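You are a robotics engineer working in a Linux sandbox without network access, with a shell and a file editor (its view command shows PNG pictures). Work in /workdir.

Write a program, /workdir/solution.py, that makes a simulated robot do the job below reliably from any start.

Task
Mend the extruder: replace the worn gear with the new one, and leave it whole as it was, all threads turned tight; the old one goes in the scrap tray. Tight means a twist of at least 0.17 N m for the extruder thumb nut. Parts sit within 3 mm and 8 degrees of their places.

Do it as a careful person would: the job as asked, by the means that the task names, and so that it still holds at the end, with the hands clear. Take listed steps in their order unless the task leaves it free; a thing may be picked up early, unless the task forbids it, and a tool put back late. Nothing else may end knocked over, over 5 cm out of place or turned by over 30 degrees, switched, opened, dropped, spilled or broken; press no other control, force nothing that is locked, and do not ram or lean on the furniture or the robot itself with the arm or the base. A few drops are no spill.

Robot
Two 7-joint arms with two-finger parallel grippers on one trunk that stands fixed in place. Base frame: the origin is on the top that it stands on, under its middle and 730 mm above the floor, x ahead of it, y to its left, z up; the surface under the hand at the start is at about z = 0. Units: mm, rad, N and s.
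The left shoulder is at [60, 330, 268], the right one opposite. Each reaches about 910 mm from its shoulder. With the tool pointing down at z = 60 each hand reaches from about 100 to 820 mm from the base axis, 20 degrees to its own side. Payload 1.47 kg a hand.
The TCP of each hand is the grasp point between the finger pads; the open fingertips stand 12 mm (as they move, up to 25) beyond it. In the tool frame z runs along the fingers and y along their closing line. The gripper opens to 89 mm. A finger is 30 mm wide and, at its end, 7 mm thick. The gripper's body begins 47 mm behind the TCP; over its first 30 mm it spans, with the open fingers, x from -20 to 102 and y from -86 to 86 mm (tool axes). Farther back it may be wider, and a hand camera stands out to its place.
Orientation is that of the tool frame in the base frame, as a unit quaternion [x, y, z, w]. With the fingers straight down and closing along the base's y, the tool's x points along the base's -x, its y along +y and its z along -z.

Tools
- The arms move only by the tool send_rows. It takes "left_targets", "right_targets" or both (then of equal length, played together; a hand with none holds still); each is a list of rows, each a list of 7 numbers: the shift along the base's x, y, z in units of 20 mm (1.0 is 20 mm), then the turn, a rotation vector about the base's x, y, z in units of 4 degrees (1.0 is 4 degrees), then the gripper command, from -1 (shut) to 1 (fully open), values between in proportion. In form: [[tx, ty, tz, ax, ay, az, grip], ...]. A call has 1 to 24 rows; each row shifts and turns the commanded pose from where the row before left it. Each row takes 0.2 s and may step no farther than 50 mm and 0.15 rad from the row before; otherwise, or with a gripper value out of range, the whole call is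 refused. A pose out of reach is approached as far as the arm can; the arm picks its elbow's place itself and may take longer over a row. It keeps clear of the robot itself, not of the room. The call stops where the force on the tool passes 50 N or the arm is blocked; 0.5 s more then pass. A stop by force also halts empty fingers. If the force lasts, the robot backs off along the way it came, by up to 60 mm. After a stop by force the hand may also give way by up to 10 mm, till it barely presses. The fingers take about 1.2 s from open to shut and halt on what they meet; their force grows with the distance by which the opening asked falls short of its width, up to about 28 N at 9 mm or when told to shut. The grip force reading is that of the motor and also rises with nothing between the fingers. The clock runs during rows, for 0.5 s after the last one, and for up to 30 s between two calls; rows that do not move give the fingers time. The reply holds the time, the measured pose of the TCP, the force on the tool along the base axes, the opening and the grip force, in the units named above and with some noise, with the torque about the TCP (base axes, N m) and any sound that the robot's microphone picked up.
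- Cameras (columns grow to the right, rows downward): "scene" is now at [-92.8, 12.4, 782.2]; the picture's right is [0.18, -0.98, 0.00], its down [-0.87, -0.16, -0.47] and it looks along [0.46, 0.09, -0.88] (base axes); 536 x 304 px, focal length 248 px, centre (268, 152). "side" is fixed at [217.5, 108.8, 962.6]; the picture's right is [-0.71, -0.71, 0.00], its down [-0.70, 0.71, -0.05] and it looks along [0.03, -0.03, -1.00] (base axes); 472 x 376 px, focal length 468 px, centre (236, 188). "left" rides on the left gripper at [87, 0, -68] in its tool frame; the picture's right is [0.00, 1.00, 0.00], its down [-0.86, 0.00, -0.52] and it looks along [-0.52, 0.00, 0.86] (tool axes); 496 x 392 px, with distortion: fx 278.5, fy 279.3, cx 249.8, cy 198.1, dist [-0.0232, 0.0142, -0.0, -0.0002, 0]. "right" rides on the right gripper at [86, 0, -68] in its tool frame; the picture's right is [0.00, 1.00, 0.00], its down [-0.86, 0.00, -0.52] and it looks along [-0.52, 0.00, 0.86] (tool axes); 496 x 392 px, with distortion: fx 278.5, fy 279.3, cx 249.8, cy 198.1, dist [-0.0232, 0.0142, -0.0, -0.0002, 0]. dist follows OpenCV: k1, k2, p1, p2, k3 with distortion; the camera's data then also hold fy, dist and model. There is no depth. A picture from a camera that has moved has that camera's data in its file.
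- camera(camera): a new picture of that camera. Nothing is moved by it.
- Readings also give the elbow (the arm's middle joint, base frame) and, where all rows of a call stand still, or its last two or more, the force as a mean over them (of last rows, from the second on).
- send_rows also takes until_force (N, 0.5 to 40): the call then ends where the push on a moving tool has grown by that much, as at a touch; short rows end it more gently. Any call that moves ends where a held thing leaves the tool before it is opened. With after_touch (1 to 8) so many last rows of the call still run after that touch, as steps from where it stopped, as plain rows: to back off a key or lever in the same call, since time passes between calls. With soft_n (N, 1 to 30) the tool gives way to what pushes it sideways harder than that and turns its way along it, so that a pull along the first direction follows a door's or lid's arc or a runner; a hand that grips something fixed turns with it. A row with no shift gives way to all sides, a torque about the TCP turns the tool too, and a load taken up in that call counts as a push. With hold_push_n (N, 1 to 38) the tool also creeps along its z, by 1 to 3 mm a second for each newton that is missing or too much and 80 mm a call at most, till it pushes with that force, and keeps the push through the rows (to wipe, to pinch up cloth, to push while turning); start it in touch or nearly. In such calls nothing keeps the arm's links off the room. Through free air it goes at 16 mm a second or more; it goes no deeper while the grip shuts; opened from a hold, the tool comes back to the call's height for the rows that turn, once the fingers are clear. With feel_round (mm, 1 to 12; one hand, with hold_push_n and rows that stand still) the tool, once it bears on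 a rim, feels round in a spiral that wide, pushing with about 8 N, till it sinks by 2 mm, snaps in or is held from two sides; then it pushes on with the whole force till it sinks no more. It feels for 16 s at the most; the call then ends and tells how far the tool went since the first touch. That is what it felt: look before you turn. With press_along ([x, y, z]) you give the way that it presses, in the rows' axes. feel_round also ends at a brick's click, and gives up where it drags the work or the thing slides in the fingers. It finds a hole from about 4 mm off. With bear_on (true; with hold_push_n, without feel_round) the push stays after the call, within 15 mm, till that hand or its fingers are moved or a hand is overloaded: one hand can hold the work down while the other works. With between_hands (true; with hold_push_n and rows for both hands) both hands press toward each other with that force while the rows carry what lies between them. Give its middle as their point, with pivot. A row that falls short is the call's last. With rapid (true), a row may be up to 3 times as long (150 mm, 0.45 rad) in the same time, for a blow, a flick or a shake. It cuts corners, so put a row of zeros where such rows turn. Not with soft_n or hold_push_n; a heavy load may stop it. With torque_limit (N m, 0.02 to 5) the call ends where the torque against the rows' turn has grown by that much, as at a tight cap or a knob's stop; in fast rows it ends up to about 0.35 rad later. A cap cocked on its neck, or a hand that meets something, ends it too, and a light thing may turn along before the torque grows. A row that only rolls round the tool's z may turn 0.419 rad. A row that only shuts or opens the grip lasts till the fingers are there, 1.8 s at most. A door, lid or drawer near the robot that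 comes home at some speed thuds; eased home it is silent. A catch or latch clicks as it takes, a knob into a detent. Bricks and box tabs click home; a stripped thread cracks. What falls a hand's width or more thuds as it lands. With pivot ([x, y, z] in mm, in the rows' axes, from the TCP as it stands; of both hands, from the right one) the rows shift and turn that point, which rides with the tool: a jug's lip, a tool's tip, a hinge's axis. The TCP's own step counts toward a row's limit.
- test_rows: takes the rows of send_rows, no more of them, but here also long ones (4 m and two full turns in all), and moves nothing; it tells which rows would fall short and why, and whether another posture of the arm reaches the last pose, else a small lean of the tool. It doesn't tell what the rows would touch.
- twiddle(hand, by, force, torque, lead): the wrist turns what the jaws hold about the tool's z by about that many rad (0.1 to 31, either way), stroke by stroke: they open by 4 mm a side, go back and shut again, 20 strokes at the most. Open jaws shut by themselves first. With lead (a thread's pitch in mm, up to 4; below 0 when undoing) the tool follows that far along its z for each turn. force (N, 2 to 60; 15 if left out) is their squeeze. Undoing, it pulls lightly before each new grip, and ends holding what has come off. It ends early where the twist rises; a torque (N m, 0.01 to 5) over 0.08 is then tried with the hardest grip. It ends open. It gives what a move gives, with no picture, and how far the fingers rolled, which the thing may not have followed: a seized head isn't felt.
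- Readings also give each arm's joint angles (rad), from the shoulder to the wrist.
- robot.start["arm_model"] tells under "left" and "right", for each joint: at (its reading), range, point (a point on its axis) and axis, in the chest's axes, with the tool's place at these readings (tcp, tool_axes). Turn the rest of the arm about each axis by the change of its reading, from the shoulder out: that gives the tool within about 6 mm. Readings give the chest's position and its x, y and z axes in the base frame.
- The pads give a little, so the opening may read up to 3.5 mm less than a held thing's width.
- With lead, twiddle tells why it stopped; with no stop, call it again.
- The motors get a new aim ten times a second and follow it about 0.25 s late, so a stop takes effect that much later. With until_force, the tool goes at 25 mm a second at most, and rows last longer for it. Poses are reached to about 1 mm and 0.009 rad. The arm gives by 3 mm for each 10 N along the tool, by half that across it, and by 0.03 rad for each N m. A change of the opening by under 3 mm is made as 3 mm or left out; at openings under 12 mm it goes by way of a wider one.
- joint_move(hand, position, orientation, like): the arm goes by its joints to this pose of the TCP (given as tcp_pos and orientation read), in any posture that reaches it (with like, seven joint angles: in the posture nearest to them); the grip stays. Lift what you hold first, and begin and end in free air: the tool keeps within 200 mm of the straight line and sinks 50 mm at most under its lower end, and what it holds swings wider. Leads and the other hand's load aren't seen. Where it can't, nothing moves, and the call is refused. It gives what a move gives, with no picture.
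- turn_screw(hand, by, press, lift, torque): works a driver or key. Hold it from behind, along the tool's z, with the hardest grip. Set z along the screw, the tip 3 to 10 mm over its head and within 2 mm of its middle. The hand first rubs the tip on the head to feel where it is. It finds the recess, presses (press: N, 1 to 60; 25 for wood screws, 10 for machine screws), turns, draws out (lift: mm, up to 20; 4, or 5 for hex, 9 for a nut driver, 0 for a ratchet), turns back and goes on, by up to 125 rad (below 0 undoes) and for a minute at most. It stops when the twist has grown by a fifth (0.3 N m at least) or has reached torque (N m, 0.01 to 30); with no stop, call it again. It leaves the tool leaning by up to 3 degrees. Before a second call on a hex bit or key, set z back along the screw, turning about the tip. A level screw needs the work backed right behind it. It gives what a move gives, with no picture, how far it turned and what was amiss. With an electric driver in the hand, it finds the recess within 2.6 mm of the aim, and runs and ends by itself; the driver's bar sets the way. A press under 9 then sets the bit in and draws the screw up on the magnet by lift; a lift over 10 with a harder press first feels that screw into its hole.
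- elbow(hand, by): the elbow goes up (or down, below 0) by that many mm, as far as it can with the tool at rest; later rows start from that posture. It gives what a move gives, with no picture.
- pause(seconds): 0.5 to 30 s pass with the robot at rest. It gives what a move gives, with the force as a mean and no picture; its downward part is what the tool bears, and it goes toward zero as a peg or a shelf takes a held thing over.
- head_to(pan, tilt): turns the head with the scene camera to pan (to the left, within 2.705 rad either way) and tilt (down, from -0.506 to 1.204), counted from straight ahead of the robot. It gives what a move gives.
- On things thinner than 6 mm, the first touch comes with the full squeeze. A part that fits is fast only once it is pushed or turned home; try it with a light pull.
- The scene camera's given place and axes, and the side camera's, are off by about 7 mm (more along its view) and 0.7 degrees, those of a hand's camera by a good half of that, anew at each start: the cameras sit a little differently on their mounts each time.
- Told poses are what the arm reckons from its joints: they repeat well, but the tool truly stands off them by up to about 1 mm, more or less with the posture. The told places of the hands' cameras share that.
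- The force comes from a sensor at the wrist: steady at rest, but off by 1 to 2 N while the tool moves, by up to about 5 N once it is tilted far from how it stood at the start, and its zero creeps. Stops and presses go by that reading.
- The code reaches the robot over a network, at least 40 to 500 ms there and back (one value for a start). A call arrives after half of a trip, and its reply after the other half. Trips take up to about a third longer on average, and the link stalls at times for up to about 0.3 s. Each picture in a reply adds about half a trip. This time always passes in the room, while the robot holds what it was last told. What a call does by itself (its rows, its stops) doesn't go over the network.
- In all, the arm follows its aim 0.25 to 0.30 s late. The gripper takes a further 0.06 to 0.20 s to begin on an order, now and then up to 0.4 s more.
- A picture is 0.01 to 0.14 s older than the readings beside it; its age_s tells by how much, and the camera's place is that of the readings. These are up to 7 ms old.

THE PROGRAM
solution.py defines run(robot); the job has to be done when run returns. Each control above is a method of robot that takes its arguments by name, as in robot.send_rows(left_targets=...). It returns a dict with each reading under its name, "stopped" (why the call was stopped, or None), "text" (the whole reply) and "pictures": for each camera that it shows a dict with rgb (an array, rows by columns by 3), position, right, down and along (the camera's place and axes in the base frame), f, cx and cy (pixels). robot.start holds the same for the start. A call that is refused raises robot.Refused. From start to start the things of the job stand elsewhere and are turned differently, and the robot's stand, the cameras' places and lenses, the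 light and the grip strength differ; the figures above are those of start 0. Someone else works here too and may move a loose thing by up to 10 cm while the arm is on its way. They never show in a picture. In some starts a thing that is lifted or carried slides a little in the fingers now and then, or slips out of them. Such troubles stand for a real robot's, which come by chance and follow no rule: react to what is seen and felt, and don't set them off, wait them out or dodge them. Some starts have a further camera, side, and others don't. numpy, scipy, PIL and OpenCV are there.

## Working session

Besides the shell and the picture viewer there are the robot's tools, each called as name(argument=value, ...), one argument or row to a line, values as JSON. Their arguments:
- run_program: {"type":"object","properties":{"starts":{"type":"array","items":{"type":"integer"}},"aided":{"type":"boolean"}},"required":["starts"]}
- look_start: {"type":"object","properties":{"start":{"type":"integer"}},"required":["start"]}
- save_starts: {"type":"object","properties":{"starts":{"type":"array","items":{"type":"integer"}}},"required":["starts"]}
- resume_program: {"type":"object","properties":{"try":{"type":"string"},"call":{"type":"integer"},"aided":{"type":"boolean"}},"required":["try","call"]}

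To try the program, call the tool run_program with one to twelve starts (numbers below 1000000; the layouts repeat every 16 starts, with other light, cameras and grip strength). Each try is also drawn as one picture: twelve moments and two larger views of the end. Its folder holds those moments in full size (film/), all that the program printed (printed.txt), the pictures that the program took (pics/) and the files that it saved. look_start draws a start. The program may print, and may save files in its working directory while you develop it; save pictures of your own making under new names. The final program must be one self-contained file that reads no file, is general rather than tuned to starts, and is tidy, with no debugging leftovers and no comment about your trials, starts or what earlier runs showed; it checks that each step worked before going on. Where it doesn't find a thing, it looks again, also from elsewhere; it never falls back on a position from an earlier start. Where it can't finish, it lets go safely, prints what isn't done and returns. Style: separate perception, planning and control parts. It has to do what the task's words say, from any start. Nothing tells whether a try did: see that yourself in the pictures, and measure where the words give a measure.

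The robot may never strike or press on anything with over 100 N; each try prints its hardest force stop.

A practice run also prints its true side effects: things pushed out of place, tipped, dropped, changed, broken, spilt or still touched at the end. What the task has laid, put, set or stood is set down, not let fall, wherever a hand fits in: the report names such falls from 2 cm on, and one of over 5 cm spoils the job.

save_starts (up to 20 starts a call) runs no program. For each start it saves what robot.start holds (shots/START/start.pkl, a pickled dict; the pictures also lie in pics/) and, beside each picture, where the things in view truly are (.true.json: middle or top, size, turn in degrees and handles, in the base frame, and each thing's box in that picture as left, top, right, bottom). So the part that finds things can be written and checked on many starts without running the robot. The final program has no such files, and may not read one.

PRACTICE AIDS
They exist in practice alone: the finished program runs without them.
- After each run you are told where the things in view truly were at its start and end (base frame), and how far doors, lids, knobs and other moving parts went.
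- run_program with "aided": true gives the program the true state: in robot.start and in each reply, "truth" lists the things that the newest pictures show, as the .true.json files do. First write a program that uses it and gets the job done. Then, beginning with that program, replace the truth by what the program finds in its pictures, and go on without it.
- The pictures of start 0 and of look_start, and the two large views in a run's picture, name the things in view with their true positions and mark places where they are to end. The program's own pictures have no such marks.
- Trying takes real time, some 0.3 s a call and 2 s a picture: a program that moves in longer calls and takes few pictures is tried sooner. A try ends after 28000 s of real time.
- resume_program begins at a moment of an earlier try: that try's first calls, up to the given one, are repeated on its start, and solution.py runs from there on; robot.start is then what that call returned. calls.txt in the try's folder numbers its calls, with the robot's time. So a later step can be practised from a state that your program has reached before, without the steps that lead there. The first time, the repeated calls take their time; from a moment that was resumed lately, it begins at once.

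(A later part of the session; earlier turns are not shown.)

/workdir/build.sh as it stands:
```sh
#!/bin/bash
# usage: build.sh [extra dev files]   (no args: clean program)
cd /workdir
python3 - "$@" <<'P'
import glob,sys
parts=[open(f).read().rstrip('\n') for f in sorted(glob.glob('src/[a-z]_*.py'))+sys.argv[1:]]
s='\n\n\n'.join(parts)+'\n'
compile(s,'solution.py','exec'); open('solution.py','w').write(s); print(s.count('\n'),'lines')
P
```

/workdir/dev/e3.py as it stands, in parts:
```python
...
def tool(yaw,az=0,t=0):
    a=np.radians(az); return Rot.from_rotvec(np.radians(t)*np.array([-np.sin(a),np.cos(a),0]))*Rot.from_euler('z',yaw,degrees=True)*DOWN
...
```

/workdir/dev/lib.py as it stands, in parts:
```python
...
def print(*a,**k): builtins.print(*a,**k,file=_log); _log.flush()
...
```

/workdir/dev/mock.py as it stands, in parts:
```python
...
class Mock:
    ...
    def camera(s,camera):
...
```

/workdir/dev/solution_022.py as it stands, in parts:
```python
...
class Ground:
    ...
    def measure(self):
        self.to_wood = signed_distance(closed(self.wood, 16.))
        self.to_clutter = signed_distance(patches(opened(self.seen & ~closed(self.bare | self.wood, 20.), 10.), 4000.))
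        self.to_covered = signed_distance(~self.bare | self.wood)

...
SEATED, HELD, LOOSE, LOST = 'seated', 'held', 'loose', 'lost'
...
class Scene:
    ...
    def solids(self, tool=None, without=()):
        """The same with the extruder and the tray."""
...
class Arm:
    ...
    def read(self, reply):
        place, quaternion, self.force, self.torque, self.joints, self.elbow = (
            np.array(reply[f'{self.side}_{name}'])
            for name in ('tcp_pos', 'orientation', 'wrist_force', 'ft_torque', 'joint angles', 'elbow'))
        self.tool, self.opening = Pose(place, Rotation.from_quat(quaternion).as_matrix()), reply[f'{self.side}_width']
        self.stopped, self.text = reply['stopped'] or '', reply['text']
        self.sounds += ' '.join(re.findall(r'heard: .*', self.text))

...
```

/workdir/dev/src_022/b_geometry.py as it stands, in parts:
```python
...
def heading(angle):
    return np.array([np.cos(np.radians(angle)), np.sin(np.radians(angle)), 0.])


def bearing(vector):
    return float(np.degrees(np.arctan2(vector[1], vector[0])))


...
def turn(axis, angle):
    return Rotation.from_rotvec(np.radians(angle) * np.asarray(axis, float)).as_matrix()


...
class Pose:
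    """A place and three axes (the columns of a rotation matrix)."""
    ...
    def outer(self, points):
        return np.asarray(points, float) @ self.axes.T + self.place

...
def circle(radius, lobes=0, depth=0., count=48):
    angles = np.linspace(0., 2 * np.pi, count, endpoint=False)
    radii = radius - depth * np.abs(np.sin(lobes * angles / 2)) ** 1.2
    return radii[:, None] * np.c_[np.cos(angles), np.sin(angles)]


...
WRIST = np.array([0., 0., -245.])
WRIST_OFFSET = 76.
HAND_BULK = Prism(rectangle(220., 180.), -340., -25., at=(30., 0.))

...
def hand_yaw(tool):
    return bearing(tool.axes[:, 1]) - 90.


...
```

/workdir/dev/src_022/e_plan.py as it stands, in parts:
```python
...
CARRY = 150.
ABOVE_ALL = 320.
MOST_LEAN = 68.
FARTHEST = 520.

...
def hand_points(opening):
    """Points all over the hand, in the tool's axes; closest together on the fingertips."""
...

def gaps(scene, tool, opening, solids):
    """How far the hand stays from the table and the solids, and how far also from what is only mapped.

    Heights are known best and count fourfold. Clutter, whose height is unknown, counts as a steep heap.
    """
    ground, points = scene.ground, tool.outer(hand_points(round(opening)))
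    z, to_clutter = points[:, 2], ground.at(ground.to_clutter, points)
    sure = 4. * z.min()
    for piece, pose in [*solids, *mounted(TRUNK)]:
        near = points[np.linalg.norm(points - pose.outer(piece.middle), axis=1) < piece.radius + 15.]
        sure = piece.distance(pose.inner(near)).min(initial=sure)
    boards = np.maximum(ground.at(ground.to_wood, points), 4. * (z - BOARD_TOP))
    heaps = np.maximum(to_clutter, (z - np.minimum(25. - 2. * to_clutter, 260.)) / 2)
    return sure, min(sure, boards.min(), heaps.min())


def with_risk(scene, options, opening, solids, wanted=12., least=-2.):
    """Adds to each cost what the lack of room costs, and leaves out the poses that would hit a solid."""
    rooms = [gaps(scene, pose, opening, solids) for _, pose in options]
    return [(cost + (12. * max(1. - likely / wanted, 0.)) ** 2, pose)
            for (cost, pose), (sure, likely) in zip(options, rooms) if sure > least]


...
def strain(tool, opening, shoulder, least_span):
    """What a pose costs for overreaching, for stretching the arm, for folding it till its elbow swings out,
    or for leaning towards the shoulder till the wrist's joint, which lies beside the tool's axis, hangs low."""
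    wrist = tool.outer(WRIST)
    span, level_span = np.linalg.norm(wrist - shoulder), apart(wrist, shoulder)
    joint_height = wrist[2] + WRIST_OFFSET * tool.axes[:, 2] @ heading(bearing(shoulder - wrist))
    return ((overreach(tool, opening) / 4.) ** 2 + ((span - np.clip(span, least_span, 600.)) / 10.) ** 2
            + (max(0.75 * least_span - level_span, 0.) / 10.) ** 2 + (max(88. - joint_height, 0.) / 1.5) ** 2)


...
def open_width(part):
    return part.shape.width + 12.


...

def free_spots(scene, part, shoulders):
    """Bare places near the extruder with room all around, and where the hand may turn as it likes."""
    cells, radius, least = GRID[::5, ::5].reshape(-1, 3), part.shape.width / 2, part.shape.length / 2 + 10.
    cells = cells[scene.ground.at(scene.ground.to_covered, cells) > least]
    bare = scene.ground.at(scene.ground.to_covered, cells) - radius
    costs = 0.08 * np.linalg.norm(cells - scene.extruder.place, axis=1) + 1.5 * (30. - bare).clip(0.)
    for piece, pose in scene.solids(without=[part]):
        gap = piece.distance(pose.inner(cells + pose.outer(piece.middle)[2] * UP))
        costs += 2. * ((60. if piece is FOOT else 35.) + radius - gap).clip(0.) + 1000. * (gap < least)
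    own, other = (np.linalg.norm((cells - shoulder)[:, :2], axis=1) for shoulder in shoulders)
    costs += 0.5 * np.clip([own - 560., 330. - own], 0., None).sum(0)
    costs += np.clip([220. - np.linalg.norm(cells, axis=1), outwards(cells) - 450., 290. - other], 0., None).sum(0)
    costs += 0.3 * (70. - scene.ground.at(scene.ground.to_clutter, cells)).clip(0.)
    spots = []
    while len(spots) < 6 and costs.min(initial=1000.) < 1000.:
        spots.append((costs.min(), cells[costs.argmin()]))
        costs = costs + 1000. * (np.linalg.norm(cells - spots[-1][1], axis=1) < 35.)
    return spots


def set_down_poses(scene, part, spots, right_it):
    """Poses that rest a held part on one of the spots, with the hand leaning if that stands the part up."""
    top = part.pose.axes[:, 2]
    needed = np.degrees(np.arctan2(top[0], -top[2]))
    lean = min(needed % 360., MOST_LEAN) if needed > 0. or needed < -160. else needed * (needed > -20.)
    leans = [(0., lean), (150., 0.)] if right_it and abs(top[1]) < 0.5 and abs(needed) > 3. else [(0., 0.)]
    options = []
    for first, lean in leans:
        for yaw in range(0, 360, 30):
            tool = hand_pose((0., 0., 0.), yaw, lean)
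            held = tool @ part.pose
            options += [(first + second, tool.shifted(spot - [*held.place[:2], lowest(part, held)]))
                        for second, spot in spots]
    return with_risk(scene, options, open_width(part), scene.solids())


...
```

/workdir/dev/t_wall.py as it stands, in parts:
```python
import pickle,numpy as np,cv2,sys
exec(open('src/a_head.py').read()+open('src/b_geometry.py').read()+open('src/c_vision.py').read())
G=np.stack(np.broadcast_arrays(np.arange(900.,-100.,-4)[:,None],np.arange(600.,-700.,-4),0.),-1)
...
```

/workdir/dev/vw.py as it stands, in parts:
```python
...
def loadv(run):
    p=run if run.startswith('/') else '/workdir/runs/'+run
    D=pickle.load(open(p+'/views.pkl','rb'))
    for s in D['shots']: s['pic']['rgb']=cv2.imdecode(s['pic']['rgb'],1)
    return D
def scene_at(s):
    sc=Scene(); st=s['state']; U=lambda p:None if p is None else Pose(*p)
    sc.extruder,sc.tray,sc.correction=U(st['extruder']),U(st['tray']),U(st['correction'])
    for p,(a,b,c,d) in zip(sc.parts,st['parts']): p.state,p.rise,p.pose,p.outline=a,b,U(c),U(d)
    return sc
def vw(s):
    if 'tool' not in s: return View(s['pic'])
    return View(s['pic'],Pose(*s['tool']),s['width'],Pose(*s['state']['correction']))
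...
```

View /workdir/m1.png

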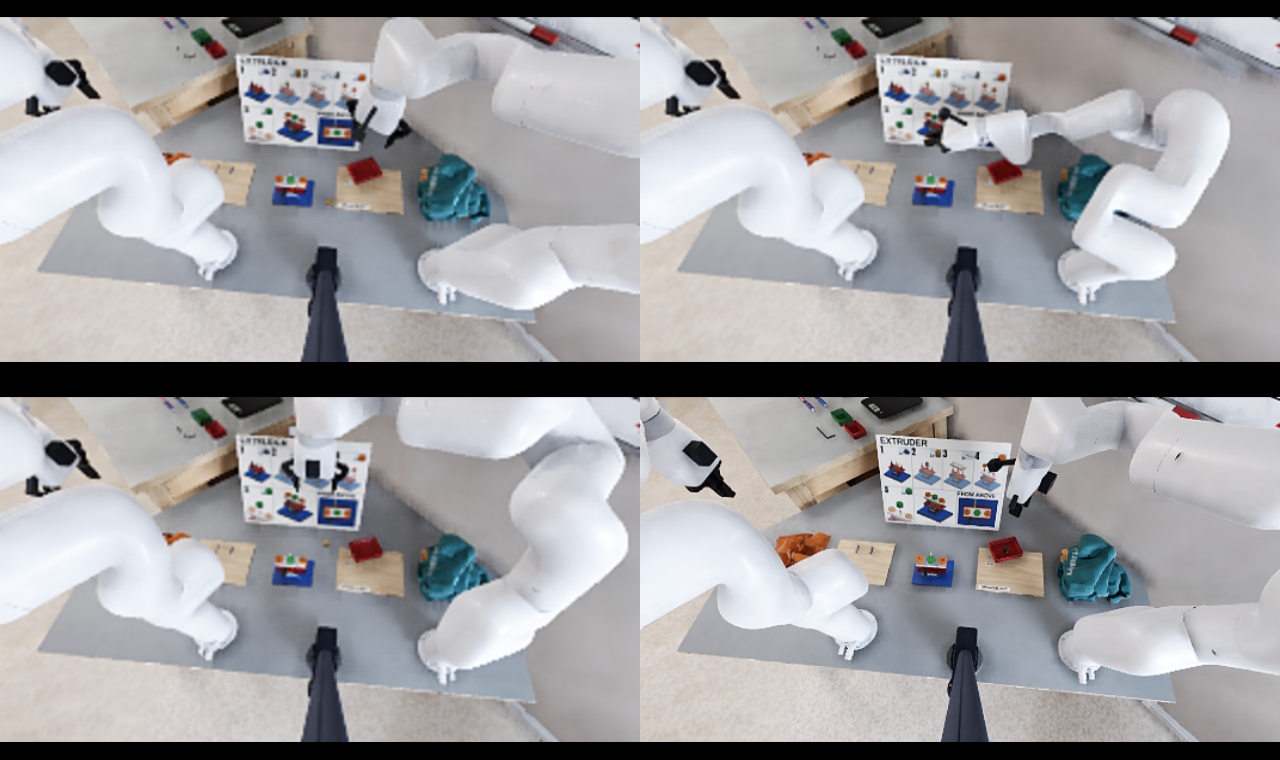

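```bash
cd /workdir; cat > dev/probe.py <<'E'
# ---- dev only ----
np.set_printoptions(suppress=True, precision=1, linewidth=220)
def run(robot):
    s = robot.start
    print(' | '.join(l for l in s['text'].split('\n') if not l.startswith(('left', 'chest', 'head')))[:900])
    m = s['arm_model']['right']; chest = np.array(s['chest position'])
    P = [np.array(p) + chest for p in m['point']]; A = [np.array(a) for a in m['axis']]
    dq = np.array(s['right_joint angles']) - np.array(m['at'])
    for i in range(7):
        R = Rotation.from_rotvec(dq[i] * A[i]).as_matrix()
        for j in range(i + 1, 7): P[j] = P[i] + R @ (P[j] - P[i]); A[j] = R @ A[j]
    for p, a in zip(P, A): print(p, a.round(2).tolist())
    robot.head_to(pan=-0.2, tilt=1.05)
    for cam in ('scene', 'side', 'left'):
        try: robot.camera(camera=cam)
        except Exception as e: print(cam, e)
E
./build.sh dev/probe.py
```

```text
1885 lines
```

resume_program(
  try="023_start87",
  call=60,
)

```text
start 87: the program ran to its end; ended at 81 s after 4 calls; force stops 0; side effects: ex gear is still touched; picture: runs/024_start87/film.png
truly, at the start (base frame, mm): extruder motor middle [279.0, 127.0, 50.0], turned -90.0 degrees; new gear middle [253.0, 4.0, 8.0], turned -175.0 degrees; extruder cover middle [279.0, 127.0, 84.0], turned -90.0 degrees; extruder thumb nut middle [279.0, 163.0, 94.0], turned -90.0 degrees; extruder thumb nut middle [279.0, 91.0, 94.0], turned -90.0 degrees; shaft spinner middle [279.0, 127.0, 98.0], turned -90.0 degrees; scrap top [384.0, -104.0, 13.0], turned 116.0 degrees; scrap tray middle [384.0, -104.0, 20.0], turned 116.0 degrees; spares kit board middle [318.0, -123.0, 9.0], turned -90.0 degrees; extruder leaflet middle [579.0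, 127.0, 133.0], turned -90.0 degrees; fixings kit board middle [298.0, 378.0, 10.0], turned -90.0 degrees; teal t-shirt middle [317.0, -378.0, 42.0], its own corners (two of the hem, then the upper outer ends) [[222.0, -388.0, 2.0], [338.0, -365.0, 1.0], [222.0, -452.0, 10.0], [240.0, -314.0, 3.0]], the middle of its top edge [401.0, -430.0, 10.0], 11% lying open; red parts tray middle [827.0, 502.0, 143.0], turned -135.0 degrees; orange cloth middle [299.0, 609.0, 13.0], its own corners [[205.0, 715.0, 1.0], [213.0, 515.0, 1.0], [399.0, 520.0, 1.0], [372.0, 700.0, 8.0]], 40% lying open; hex key middle [820.0, 622.0, 133.0], turned -135.0 degrees
truly, at the end (base frame, mm): extruder motor middle [279.0, 127.0, 50.0], turned -90.0 degrees; new gear middle [401.0, 151.0, 136.0], turned -159.0 degrees; extruder cover middle [279.0, 127.0, 84.0], turned -90.0 degrees; extruder thumb nut middle [279.0, 163.0, 94.0], turned -90.0 degrees; extruder thumb nut middle [279.0, 91.0, 94.0], turned -90.0 degrees; shaft spinner middle [279.0, 127.0, 98.0], turned -90.0 degrees; worn gear middle [279.0, 127.0, 68.0], turned -90.0 degrees; scrap top [389.0, -107.0, 13.0], turned 112.0 degrees; extruder leaflet middle [579.0, 127.0, 133.0], turned -90.0 degrees; scrap tray middle [389.0, -107.0, 20.0], turned 112.0 degrees; fixings kit board middle [298.0, 378.0, 10.0], turned -90.0 degrees; spares kit board middle [311.0, -126.0, 9.0], turned -91.0 degrees; orange cloth middle [299.0, 609.0, 13.0], its own corners [[205.0, 715.0, 1.0], [213.0, 515.0, 1.0], [399.0, 520.0, 1.0], [372.0, 700.0, 8.0]], 40% lying open
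time: 77.9 | right_tcp_pos: [400.9, 134.9, 151.4] | right_orientation: [0.586, 0.585, 0.396, -0.396] | right_wrist_force: [-0.6, -0.4, -1.0] | right_ft_torque: [0.11, -0.05, -0.08] | right_width: 16.4 | right_grip_force: 27.1 | right_joint angles: [-0.45, 1.126, 1.094, 2.248, -1.164, -0.265, -0.269] | right_elbow: [328.0, -407.3, 372.1] | right joints allow a turn about the tool's z of: [6.109, -3.316]
[  59.9 -330.2  267.9] [0.0, 0.0, 1.0]
[  59.9 -330.2  267.9] [0.43, 0.9, 0.0]
[ 298.  -445.3  394. ] [0.81, -0.39, 0.43]
[ 327.7 -407.7  372.4] [-0.14, 0.58, 0.8]
[ 380.4 -122.   175.3] [-0.07, 0.8, -0.59]
[ 380.4 -122.   175.3] [-0.96, 0.1, 0.25]
[400.7  -4.7 207.3] [0.0, 0.93, -0.37]
```

```bash
cd /workdir; ./build.sh; cmp solution.py dev/solution_022.py && echo restored; ls runs/024_start87/pics | tail
```

```text
1867 lines
restored
076_scene.json
076_scene.png
077_side.json
077_side.png
078_left.json
078_left.png
```

```bash
cd /workdir; ./build.sh dev/probe.py
```

```text
1885 lines
```

resume_program(
  try="023_start87",
  call=59,
)

```text
start 87: the program ran to its end; ended at 78 s after 4 calls; force stops 0; side effects: ex gear is still touched; picture: runs/025_start87/film.png
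truly, at the start (base frame, mm): extruder motor middle [279.0, 127.0, 50.0], turned -90.0 degrees; new gear middle [253.0, 4.0, 8.0], turned -175.0 degrees; extruder cover middle [279.0, 127.0, 84.0], turned -90.0 degrees; extruder thumb nut middle [279.0, 163.0, 94.0], turned -90.0 degrees; extruder thumb nut middle [279.0, 91.0, 94.0], turned -90.0 degrees; shaft spinner middle [279.0, 127.0, 98.0], turned -90.0 degrees; scrap top [384.0, -104.0, 13.0], turned 116.0 degrees; scrap tray middle [384.0, -104.0, 20.0], turned 116.0 degrees; spares kit board middle [318.0, -123.0, 9.0], turned -90.0 degrees; extruder leaflet middle [579.0, 127.0, 133.0], turned -90.0 degrees; fixings kit board middle [298.0, 378.0, 10.0], turned -90.0 degrees; teal t-shirt middle [317.0, -378.0, 42.0], its own corners (two of the hem, then the upper outer ends) [[222.0, -388.0, 2.0], [338.0, -365.0, 1.0], [222.0, -452.0, 10.0], [240.0, -314.0, 3.0]], the middle of its top edge [401.0, -430.0, 10.0], 11% lying open; red parts tray middle [827.0, 502.0, 143.0], turned -135.0 degrees; orange cloth middle [299.0, 609.0, 13.0], its own corners [[205.0, 715.0, 1.0], [213.0, 515.0, 1.0], [399.0, 520.0, 1.0], [372.0, 700.0, 8.0]], 40% lying open; hex key middle [820.0, 622.0, 133.0], turned -135.0 degrees
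truly, at the end (base frame, mm): extruder motor middle [279.0, 127.0, 50.0], turned -90.0 degrees; new gear middle [402.0, 152.0, 39.0], turned -159.0 degrees; extruder cover middle [279.0, 127.0, 84.0], turned -90.0 degrees; extruder thumb nut middle [279.0, 163.0, 94.0], turned -90.0 degrees; extruder thumb nut middle [279.0, 91.0, 94.0], turned -90.0 degrees; shaft spinner middle [279.0, 127.0, 98.0], turned -90.0 degrees; extruder leaflet middle [579.0, 127.0, 133.0], turned -90.0 degrees; scrap tray middle [396.0, -107.0, 19.0], turned 115.0 degrees; fixings kit board middle [298.0, 378.0, 10.0], turned -90.0 degrees; spares kit board middle [311.0, -126.0, 9.0], turned -91.0 degrees; orange cloth middle [299.0, 609.0, 13.0], its own corners [[205.0, 715.0, 1.0], [213.0, 515.0, 1.0], [399.0, 520.0, 1.0], [372.0, 700.0, 8.0]], 40% lying open
time: 75.3 | right_tcp_pos: [401.6, 134.8, 53.2] | right_orientation: [0.584, 0.587, 0.399, -0.394] | right_wrist_force: [-1.2, -0.6, -1.6] | right_ft_torque: [0.15, -0.06, -0.14] | right_width: 16.4 | right_grip_force: 27.1 | right_joint angles: [-0.283, 1.265, 0.855, 2.147, -1.154, -0.424, -0.421] | right_elbow: [349.0, -373.3, 323.1] | right joints allow a turn about the tool's z of: [6.283, -3.665] | the right forearm leant on something, up to 38 N | stopped in row 1 (right hand): the force on the tool changed by as much as was asked; the commanded pose now lies on the row's line, as far along as the tool got
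[  59.9 -330.2  267.9] [0.0, 0.0, 1.0]
[  59.9 -330.2  267.9] [0.28, 0.96, 0.0]
[ 328.2 -408.2  356.1] [0.92, -0.27, 0.3]
[ 349.2 -373.   323.4] [-0.04, 0.69, 0.72]
[ 369.8 -120.2   80.6] [-0.16, 0.71, -0.69]
[ 369.8 -120.2   80.6] [-0.92, 0.15, 0.37]
[400.6  -4.3 109.2] [0.0, 0.93, -0.37]
```

```bash
cd /workdir; ./build.sh; cmp solution.py dev/solution_022.py && echo restored; python3 - <<'E'
import cv2,numpy as np,glob
fs=sorted(glob.glob('/workdir/runs/025_start87/pics/*.png'))[-3:]; print(fs)
ims=[cv2.imread(f) for f in fs if 'left' not in f]
cv2.imwrite('/workdir/m1.png',np.hstack([cv2.resize(i,(int(i.shape[1]*420/i.shape[0]),420)) for i in ims]))
E
```

```text
1867 lines
restored
['/workdir/runs/025_start87/pics/074_scene.png', '/workdir/runs/025_start87/pics/075_side.png', '/workdir/runs/025_start87/pics/076_left.png']
```

View /workdir/m1.png

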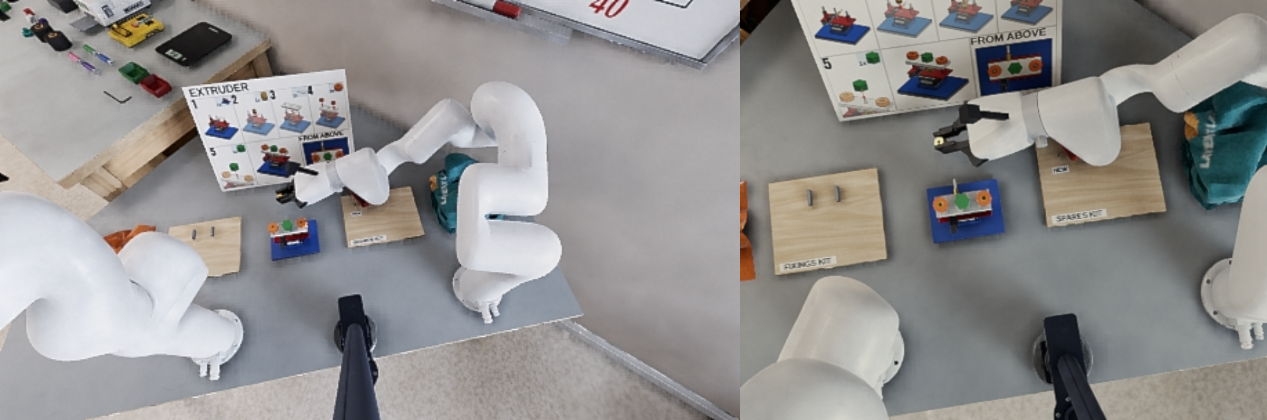

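```bash
cd /workdir; grep -l "leant" runs/0*/log.txt; grep -h "leant" runs/01*/log.txt | cut -c1-230 | head; echo; grep -hE "travel r .* l(6|5|4|3)[0-9] " runs/01[2-7]*/log.txt | cut -c1-150; cat dev/t_ik.py | head -40
```

```text
runs/010_start12/log.txt
runs/012_start21/log.txt
runs/016_start39/log.txt
 649  469.9 > r 2 [ 0.3 0.1 -4. ] r0 {'until': 4.0} = [ 491.2 -270.5 27.2] y-120 l0.3 q-25 F [ 0.1 -0.6 -0.2] T-0.01 w46.0 the right forearm leant on something, up to 34 N | hardest press of base, trunk or arm so far: 34 N
 650  471.4 > r 1 [0. 0. 0.] r0  = [ 491.2 -268.9 27.4] y-120 l0.4 q-25 F [ 0.8 -0.4 2.2] T-0.01 w34.1 the right forearm leant on something, up to 34 N | hardest press of base, trunk or arm so far: 34 N
 262  366.5 > r 20 [ 251.7 -321.3 0. ] r14  = [ 477.2 -302.4 150.8] y-59 l14.2 q-131 F [-0.6 0.1 -0.7] T-0.02 w16.3 the right wrist leant on something, up to 59 N | stops so far: 1 | stopped in row 15: the arm was blocked; the com
 264  369.0 > r 12 [ 0.2 -0.7 -0.8] r-1  = [ 475.6 -298.9 150.7] y-59 l14.9 q-131 F [-0.5 0.1 -0.7] T-0.02 w16.3 the right wrist leant on something, up to 30 N | stops so far: 2 | stopped in row 7: the arm was blocked (hand on som
 266  371.3 > r 12 [ 1.8 -4.2 -0.7] r-1  = [ 475. -294. 152.4] y-59 l15.9 q-132 F [-0.5 0. -0.7] T-0.02 w16.3 the right wrist leant on something, up to 45 N | hardest press of base, trunk or arm so far: 44 N | stops so far: 3 | st
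 268  373.8 > r 12 [ 2.4 -9.1 -2.4] r-1  = [ 476.2 -301.4 149.3] y-60 l14.5 q-131 F [-0.9 -0.1 -0.7] T-0.04 w16.3 the right wrist leant on something, up to 29 N | hardest press of base, trunk or arm so far: 44 N | stops so far: 4 
 271  377.0 > r 12 [ 1.2 -1.7 0. ] r-0  = [ 475.3 -298.8 150.6] y-59 l15.0 q-131 F [-0.5 0.5 -0.7] T-0.01 w16.3 the right wrist leant on something, up to 27 N | hardest press of base, trunk or arm so far: 44 N | stops so far: 5 | 
 273  379.3 > r 12 [ 2.1 -4.3 -0.6] r-1  = [ 476.8 -300.8 150.7] y-59 l14.5 q-131 F [-0.6 0.3 -0.7] T-0.02 w16.3 the right wrist leant on something, up to 98 N | hardest press of base, trunk or arm so far: 44 N | stops so far: 6 |
 275  381.6 > r 12 [ 0.6 -2.3 -0.7] r-1  = [ 475.4 -300.3 150.2] y-59 l14.8 q-131 F [-0.3 0.3 -0.6] T-0.01 w16.3 the right wrist leant on something, up to 23 N | hardest press of base, trunk or arm so far: 44 N | stops so far: 7 |
 277  383.9 > r 12 [ 2. -2.8 -0.2] r-1  = [ 476.2 -299.6 149.2] y-60 l14.8 q-131 F [-0.5 0. -0.8] T-0.01 w16.3 the right wrist leant on something, up to 21 N | hardest press of base, trunk or arm so far: 44 N | stops so far: 8 | s

 277  356.1 travel r [190.1 -25.7 28.9] y-90 l68 cost 37 of 142
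  52   59.4 travel r [399.9 95.8 29.5] y-90 l68 cost 10 +0 of 130 q [-38. 71. 87.] sw -277
  76   69.2 travel r [399.8 94.4 28.4] y-90 l68 cost 10 +0 of 129 q [-36. 66. 88.] sw -266
  58   57.6 travel r [422.4 117. 28.6] y-120 l68 cost 34 +0 of 131 q [17. 33. 29.] sw -88
  57   63.7 travel r [399.8 94.7 30.6] y-90 l68 cost 10 +0 of 128 q [-5. 17. 43.] sw -82
  73   69.9 travel r [399.8 94.7 29.5] y-90 l68 cost 10 +2 of 132 q [-2. 16. 40.] sw -77
  58   58.8 travel r [399.9 94.7 28.3] y-90 l68 cost 95 +5 of 133 q [-12. 20. 51.] sw -97
exec(open('/workdir/dev/dv.py').read())
from scipy.optimize import least_squares
st=pickle.load(open(sorted(glob.glob('/workdir/shots/*/start.pkl'))[0],'rb')); M=st['arm_model']['right']; CH=np.array(st['chest position'])
def fk(q):
    T=Pose(); pts=[]
    for i in range(7):
        p=np.array(M['point'][i]); pts.append(T.outer(p)+CH)
        R=Rotation.from_rotvec(unit(np.array(M['axis'][i]))*(q[i]-M['at'][i])).as_matrix(); T=T@Pose(p-R@p,R)
    return (T@Pose(M['tcp'],np.array(M['tool_axes']).T)).shifted(CH),pts
def ik(goal,q0,sw=0.):
    def r(q):
        T,p=fk(q); ah=bearing(p[5]-p[0])
        return np.r_[T.place-goal.place,200*Rotation.from_matrix(T.axes@goal.axes.T).as_rotvec(),0.05*((p[3]-p[0])@heading(ah+90)-sw)]
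    s=least_squares(r,q0); return s.x,s.cost
if __name__=='__main__':
  for P in ((400,96,29),(190,-26,29),(422,117,39)):
    print(P)
    for yaw in range(-180,180,30):
        q=np.array(M['at']); 
        for l in (0,17,34,51,68): q,c=ik(hand_pose(P,yaw,l),q)
        T,p=fk(q); w=T.outer(WRIST); D=wrap(yaw-bearing(p[0]-w))
        print('  yaw',yaw,'q',np.degrees(q).round(),'j6',p[5].round(),'model %.0f'%(w[2]-70*np.cos(np.radians(D))),'D %.0f'%D,'X' if c>1 else '')
```

```bash
cd /workdir
python3 - <<'E'
def sub(f,a,b):
    s=open(f).read(); assert s.count(a)==1,(f,a); open(f,'w').write(s.replace(a,b))
sub('src/b_geometry.py','WRIST_OFFSET = 76.\n','''WRIST_SWEEP = np.vstack([WRIST + np.c_[circle(76. + 58. * np.cos(angle)), np.full(48, 58. * np.sin(angle))]
                         for angle in np.radians([-60., -30., 0., 30., 60., 90.])])
''')
sub('src/e_plan.py','MOST_LEAN = 68.\n','')
sub('src/e_plan.py','''def gaps(scene, tool, opening, solids):
    """How far the hand stays from the table and the solids, and how far also from what is only mapped.

    Heights are known best and count fourfold. Clutter, whose height is unknown, counts as a steep heap.
    """
    ground, points = scene.ground, tool.outer(hand_points(round(opening)))
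    z, to_clutter''','''def room(scene, points, solids):
    """How far the points stay from the table and the solids, and how far also from what is only mapped.

    Heights are known best and count fourfold. Clutter, whose height is unknown, counts as a steep heap.
    """
    ground = scene.ground
    z, to_clutter''')
sub('src/e_plan.py','''def with_risk(''','''def gaps(scene, tool, opening, solids):
    return room(scene, tool.outer(hand_points(round(opening))), solids)


def wrist_risk(scene, tool):
    """What a lean costs for bringing the wrist's joint, which may stand out to any side, down near things."""
    points = tool.outer(WRIST_SWEEP)
    low = points[points[:, 2] < CARRY]
    gap = room(scene, low.clip([-np.inf, -np.inf, 15.]), scene.solids())[1] if len(low) else np.inf
    return 4. * min(max(20. - gap, 0.), 30.)


def with_risk(''')
sub('src/e_plan.py','''    """What a pose costs for overreaching, for stretching the arm, for folding it till its elbow swings out,
    or for leaning towards the shoulder till the wrist's joint, which lies beside the tool's axis, hangs low."""
''','''    """What a pose costs for overreaching, for stretching the arm, or for folding it till its elbow swings out."""
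''')
sub('src/e_plan.py','''    joint_height = wrist[2] + WRIST_OFFSET * tool.axes[:, 2] @ heading(bearing(shoulder - wrist))
''','')
sub('src/e_plan.py',''' + (max(88. - joint_height, 0.) / 1.5) ** 2)''',')')
sub('src/e_plan.py','''    lean = min(needed % 360., MOST_LEAN) if needed > 0. or needed < -160. else needed * (needed > -20.)
''','''    enough = np.interp(needed % 360., (0., 45., 90., 120.), (0., 45., 60., 68.))
    lean = enough if needed > 0. or needed < -160. else needed * (needed > -20.)
''')
E
cat > dev/t_lean.py <<'E'
exec(open('/workdir/dev/vw.py').read().rsplit("\nif __name__",1)[0])
SH=np.array([60,-330,268.]),np.array([60,330,268.])
src2=open('/workdir/src/e_plan.py').read()
for run,i in (('017_start39',15),('017_start37',20),('017_start34',15),('017_start46',20),('016_start43',20),('016_start38',20),('016_start47',20),('016_start44',20)):
    D=loadv(run); sc=scene_at(D['shots'][i]); g=sc.ground; n=g.seen.size
    g.seen,g.bare,g.wood=[np.unpackbits(m)[:n].reshape(g.seen.shape)>0 for m in D['ground']]; g.measure()
    p=sc.new; p.state=HELD; p.pose=Pose((9.,0,19.),turn((0,1,0),90.))
    t=time.time(); spots=free_spots(sc,p,SH,*([int(sys.argv[1])] if len(sys.argv)>1 else [])); opts=set_down_poses(sc,p,spots,True)
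    R=sorted(((c+strain(q,30.,SH[0],350.),c,q) for c,q in opts),key=lambda r:r[0])
    print(run,'ext',sc.extruder.place[:2].round(),'tray',sc.tray.place[:2].round(),'%.1fs'%(time.time()-t))
    for tot,c,q in R[:4]:
        pts=q.outer(WRIST_SWEEP); low=pts[pts[:,2]<150]
        print('   %4.0f (%3.0f)'%(tot,c),q.place.round(),'yaw %4.0f lean %.0f'%(hand_yaw(q),180-q.tilt),'wrist',q.outer(WRIST).round(),'zmin %.0f'%pts[:,2].min(),'room',np.round(room(sc,low,sc.solids())) if len(low) else '')
E
python3 - <<'E'
def sub(f,a,b):
    s=open(f).read(); assert s.count(a)==1,(f,a); open(f,'w').write(s.replace(a,b))
sub('/workdir/src/e_plan.py','def free_spots(scene, part, shoulders):','def free_spots(scene, part, shoulders, count=6):')
sub('/workdir/src/e_plan.py','len(spots) < 6 and','len(spots) < count and')
sub('/workdir/src/e_plan.py','''    return with_risk(scene, options, open_width(part), scene.solids())
''','''    return [(cost + wrist_risk(scene, pose), pose)
            for cost, pose in with_risk(scene, options, open_width(part), scene.solids())]
''')
E
python3 dev/t_lean.py 16
```

```text
017_start39 ext [278. 127.] tray [ 384. -106.] 1.3s
    160 (160) [404. 118.  28.] yaw   60 lean 0 wrist [404. 118. 273.] zmin 215 room 
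    160 (160) [400. 119.  28.] yaw   90 lean 0 wrist [400. 119. 273.] zmin 215 room 
    160 (160) [396. 118.  28.] yaw -240 lean 0 wrist [396. 118. 273.] zmin 215 room 
    160 (160) [400. 101.  28.] yaw  -90 lean 0 wrist [400. 101. 273.] zmin 215 room 
017_start37 ext [278. 127.] tray [ 397. -116.] 1.2s
    160 (160) [404. 118.  28.] yaw   60 lean 0 wrist [404. 118. 273.] zmin 215 room 
    160 (160) [400. 119.  28.] yaw   90 lean 0 wrist [400. 119. 273.] zmin 215 room 
    160 (160) [396. 118.  28.] yaw -240 lean 0 wrist [396. 118. 273.] zmin 215 room 
    160 (160) [400. 101.  28.] yaw  -90 lean 0 wrist [400. 101. 273.] zmin 215 room 
017_start34 ext [278. 127.] tray [ 307. -119.] 1.5s
    160 (160) [404. 118.  28.] yaw   60 lean 0 wrist [404. 118. 273.] zmin 215 room 
    160 (160) [400. 119.  28.] yaw   90 lean 0 wrist [400. 119. 273.] zmin 215 room 
    160 (160) [396. 118.  28.] yaw -240 lean 0 wrist [396. 118. 273.] zmin 215 room 
    160 (160) [400. 101.  28.] yaw  -90 lean 0 wrist [400. 101. 273.] zmin 215 room 
017_start46 ext [188. 143.] tray [ 344. -110.] 1.6s
    165 (165) [349.  40.  28.] yaw    0 lean 0 wrist [349.  40. 273.] zmin 215 room 
    165 (165) [348.  44.  28.] yaw   30 lean 0 wrist [348.  44. 273.] zmin 215 room 
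    165 (165) [344.  48.  28.] yaw   60 lean 0 wrist [344.  48. 273.] zmin 215 room 
    165 (165) [340.  49.  28.] yaw   90 lean 0 wrist [340.  49. 273.] zmin 215 room 
016_start43 ext [171.  90.] tray [264. -73.] 1.4s
    162 (162) [318.  44.  28.] yaw   30 lean 0 wrist [318.  44. 273.] zmin 215 room 
    162 (162) [314.  48.  28.] yaw   60 lean 0 wrist [314.  48. 273.] zmin 215 room 
    162 (162) [310.  49.  28.] yaw   90 lean 0 wrist [310.  49. 273.] zmin 215 room 
    162 (162) [306.  48.  28.] yaw -240 lean 0 wrist [306.  48. 273.] zmin 215 room 
016_start38 ext [151.  50.] tray [312. -85.] 1.1s
    164 (164) [329. 100.  28.] yaw    0 lean 0 wrist [329. 100. 273.] zmin 215 room 
    164 (164) [328. 104.  28.] yaw   30 lean 0 wrist [328. 104. 273.] zmin 215 room 
    164 (164) [324. 108.  28.] yaw   60 lean 0 wrist [324. 108. 273.] zmin 215 room 
    164 (164) [320. 109.  28.] yaw   90 lean 0 wrist [320. 109. 273.] zmin 215 room 
016_start47 ext [157.  77.] tray [ 339. -144.] 1.7s
    167 (167) [379.  90.  28.] yaw    0 lean 0 wrist [379.  90. 273.] zmin 215 room 
    167 (167) [378.  94.  28.] yaw   30 lean 0 wrist [378.  94. 273.] zmin 215 room 
    167 (167) [374.  98.  28.] yaw   60 lean 0 wrist [374.  98. 273.] zmin 215 room 
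    167 (167) [370.  99.  28.] yaw   90 lean 0 wrist [370.  99. 273.] zmin 215 room 
016_start44 ext [278. 127.] tray [ 424. -125.] 1.9s
    162 (162) [409.  40.  28.] yaw    0 lean 0 wrist [409.  40. 273.] zmin 215 room 
    162 (162) [404.  48.  28.] yaw   60 lean 0 wrist [404.  48. 273.] zmin 215 room 
    162 (162) [400.  49.  28.] yaw   90 lean 0 wrist [400.  49. 273.] zmin 215 room 
    162 (162) [396.  48.  28.] yaw -240 lean 0 wrist [396.  48. 273.] zmin 215 room 
```

```bash
cd /workdir && ls && ls dev | head -80 && cmp solution.py dev/solution_022.py && echo same && diff -r src dev/src_022; wc -l src/*
```

```text
build.sh
dev
m.png
m0.png
m1.png
m2.png
pics
runs
shots
solution.py
src
start0
cal.pkl
cal.py
col.py
dv.py
e1.py
e2.py
e3.py
lg.sh
lib.py
lib2.py
mm.py
mock.py
mont.py
probe.py
sm.py
solution_018.py
solution_022.py
src_018
src_022
t1.py
t2.py
t3.py
t4.py
t5.py
t6.py
t7.py
t8.py
t_39.py
t_cal.py
t_cal2.py
t_cal3.py
t_clut.py
t_ext.py
t_hue.py
t_ident.py
t_ik.py
t_lean.py
t_lie.py
t_mount.py
t_nut.py
t_out.py
t_park.py
t_slid.py
t_tray.py
t_wall.py
vw.py
wrap.py
x_hold.py
x_posture.py
same
diff -r src/b_geometry.py dev/src_022/b_geometry.py
223,224c223
< WRIST_SWEEP = np.vstack([WRIST + np.c_[circle(76. + 58. * np.cos(angle)), np.full(48, 58. * np.sin(angle))]
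<                          for angle in np.radians([-60., -30., 0., 30., 60., 90.])])
---
> WRIST_OFFSET = 76.
diff -r src/e_plan.py dev/src_022/e_plan.py
6a7
> MOST_LEAN = 68.
24,25c25,26
< def room(scene, points, solids):
<     """How far the points stay from the table and the solids, and how far also from what is only mapped.
---
> def gaps(scene, tool, opening, solids):
>     """How far the hand stays from the table and the solids, and how far also from what is only mapped.
29c30
<     ground = scene.ground
---
>     ground, points = scene.ground, tool.outer(hand_points(round(opening)))
40,51d40
< def gaps(scene, tool, opening, solids):
<     return room(scene, tool.outer(hand_points(round(opening))), solids)
< 
< 
< def wrist_risk(scene, tool):
<     """What a lean costs for bringing the wrist's joint, which may stand out to any side, down near things."""
<     points = tool.outer(WRIST_SWEEP)
<     low = points[points[:, 2] < CARRY]
<     gap = room(scene, low.clip([-np.inf, -np.inf, 15.]), scene.solids())[1] if len(low) else np.inf
<     return 4. * min(max(20. - gap, 0.), 30.)
< 
< 
71c60,61
<     """What a pose costs for overreaching, for stretching the arm, or for folding it till its elbow swings out."""
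---
>     """What a pose costs for overreaching, for stretching the arm, for folding it till its elbow swings out,
>     or for leaning towards the shoulder till the wrist's joint, which lies beside the tool's axis, hangs low."""
73a64
>     joint_height = wrist[2] + WRIST_OFFSET * tool.axes[:, 2] @ heading(bearing(shoulder - wrist))
75c66
<             + (max(0.75 * least_span - level_span, 0.) / 10.) ** 2)
---
>             + (max(0.75 * least_span - level_span, 0.) / 10.) ** 2 + (max(88. - joint_height, 0.) / 1.5) ** 2)
177c168
< def free_spots(scene, part, shoulders, count=6):
---
> def free_spots(scene, part, shoulders):
191c182
<     while len(spots) < count and costs.min(initial=1000.) < 1000.:
---
>     while len(spots) < 6 and costs.min(initial=1000.) < 1000.:
201,202c192
<     enough = np.interp(needed % 360., (0., 45., 90., 120.), (0., 45., 60., 68.))
<     lean = enough if needed > 0. or needed < -160. else needed * (needed > -20.)
---
>     lean = min(needed % 360., MOST_LEAN) if needed > 0. or needed < -160. else needed * (needed > -20.)
211,212c201
<     return [(cost + wrist_risk(scene, pose), pose)
<             for cost, pose in with_risk(scene, options, open_width(part), scene.solids())]
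---
>     return with_risk(scene, options, open_width(part), scene.solids())
   16 src/a_head.py
  256 src/b_geometry.py
  264 src/c_vision.py
  321 src/d_scene.py
  245 src/e_plan.py
  222 src/f_arm.py
  156 src/g_scout.py
  345 src/h_fitter.py
   39 src/i_job.py
 1864 total
```

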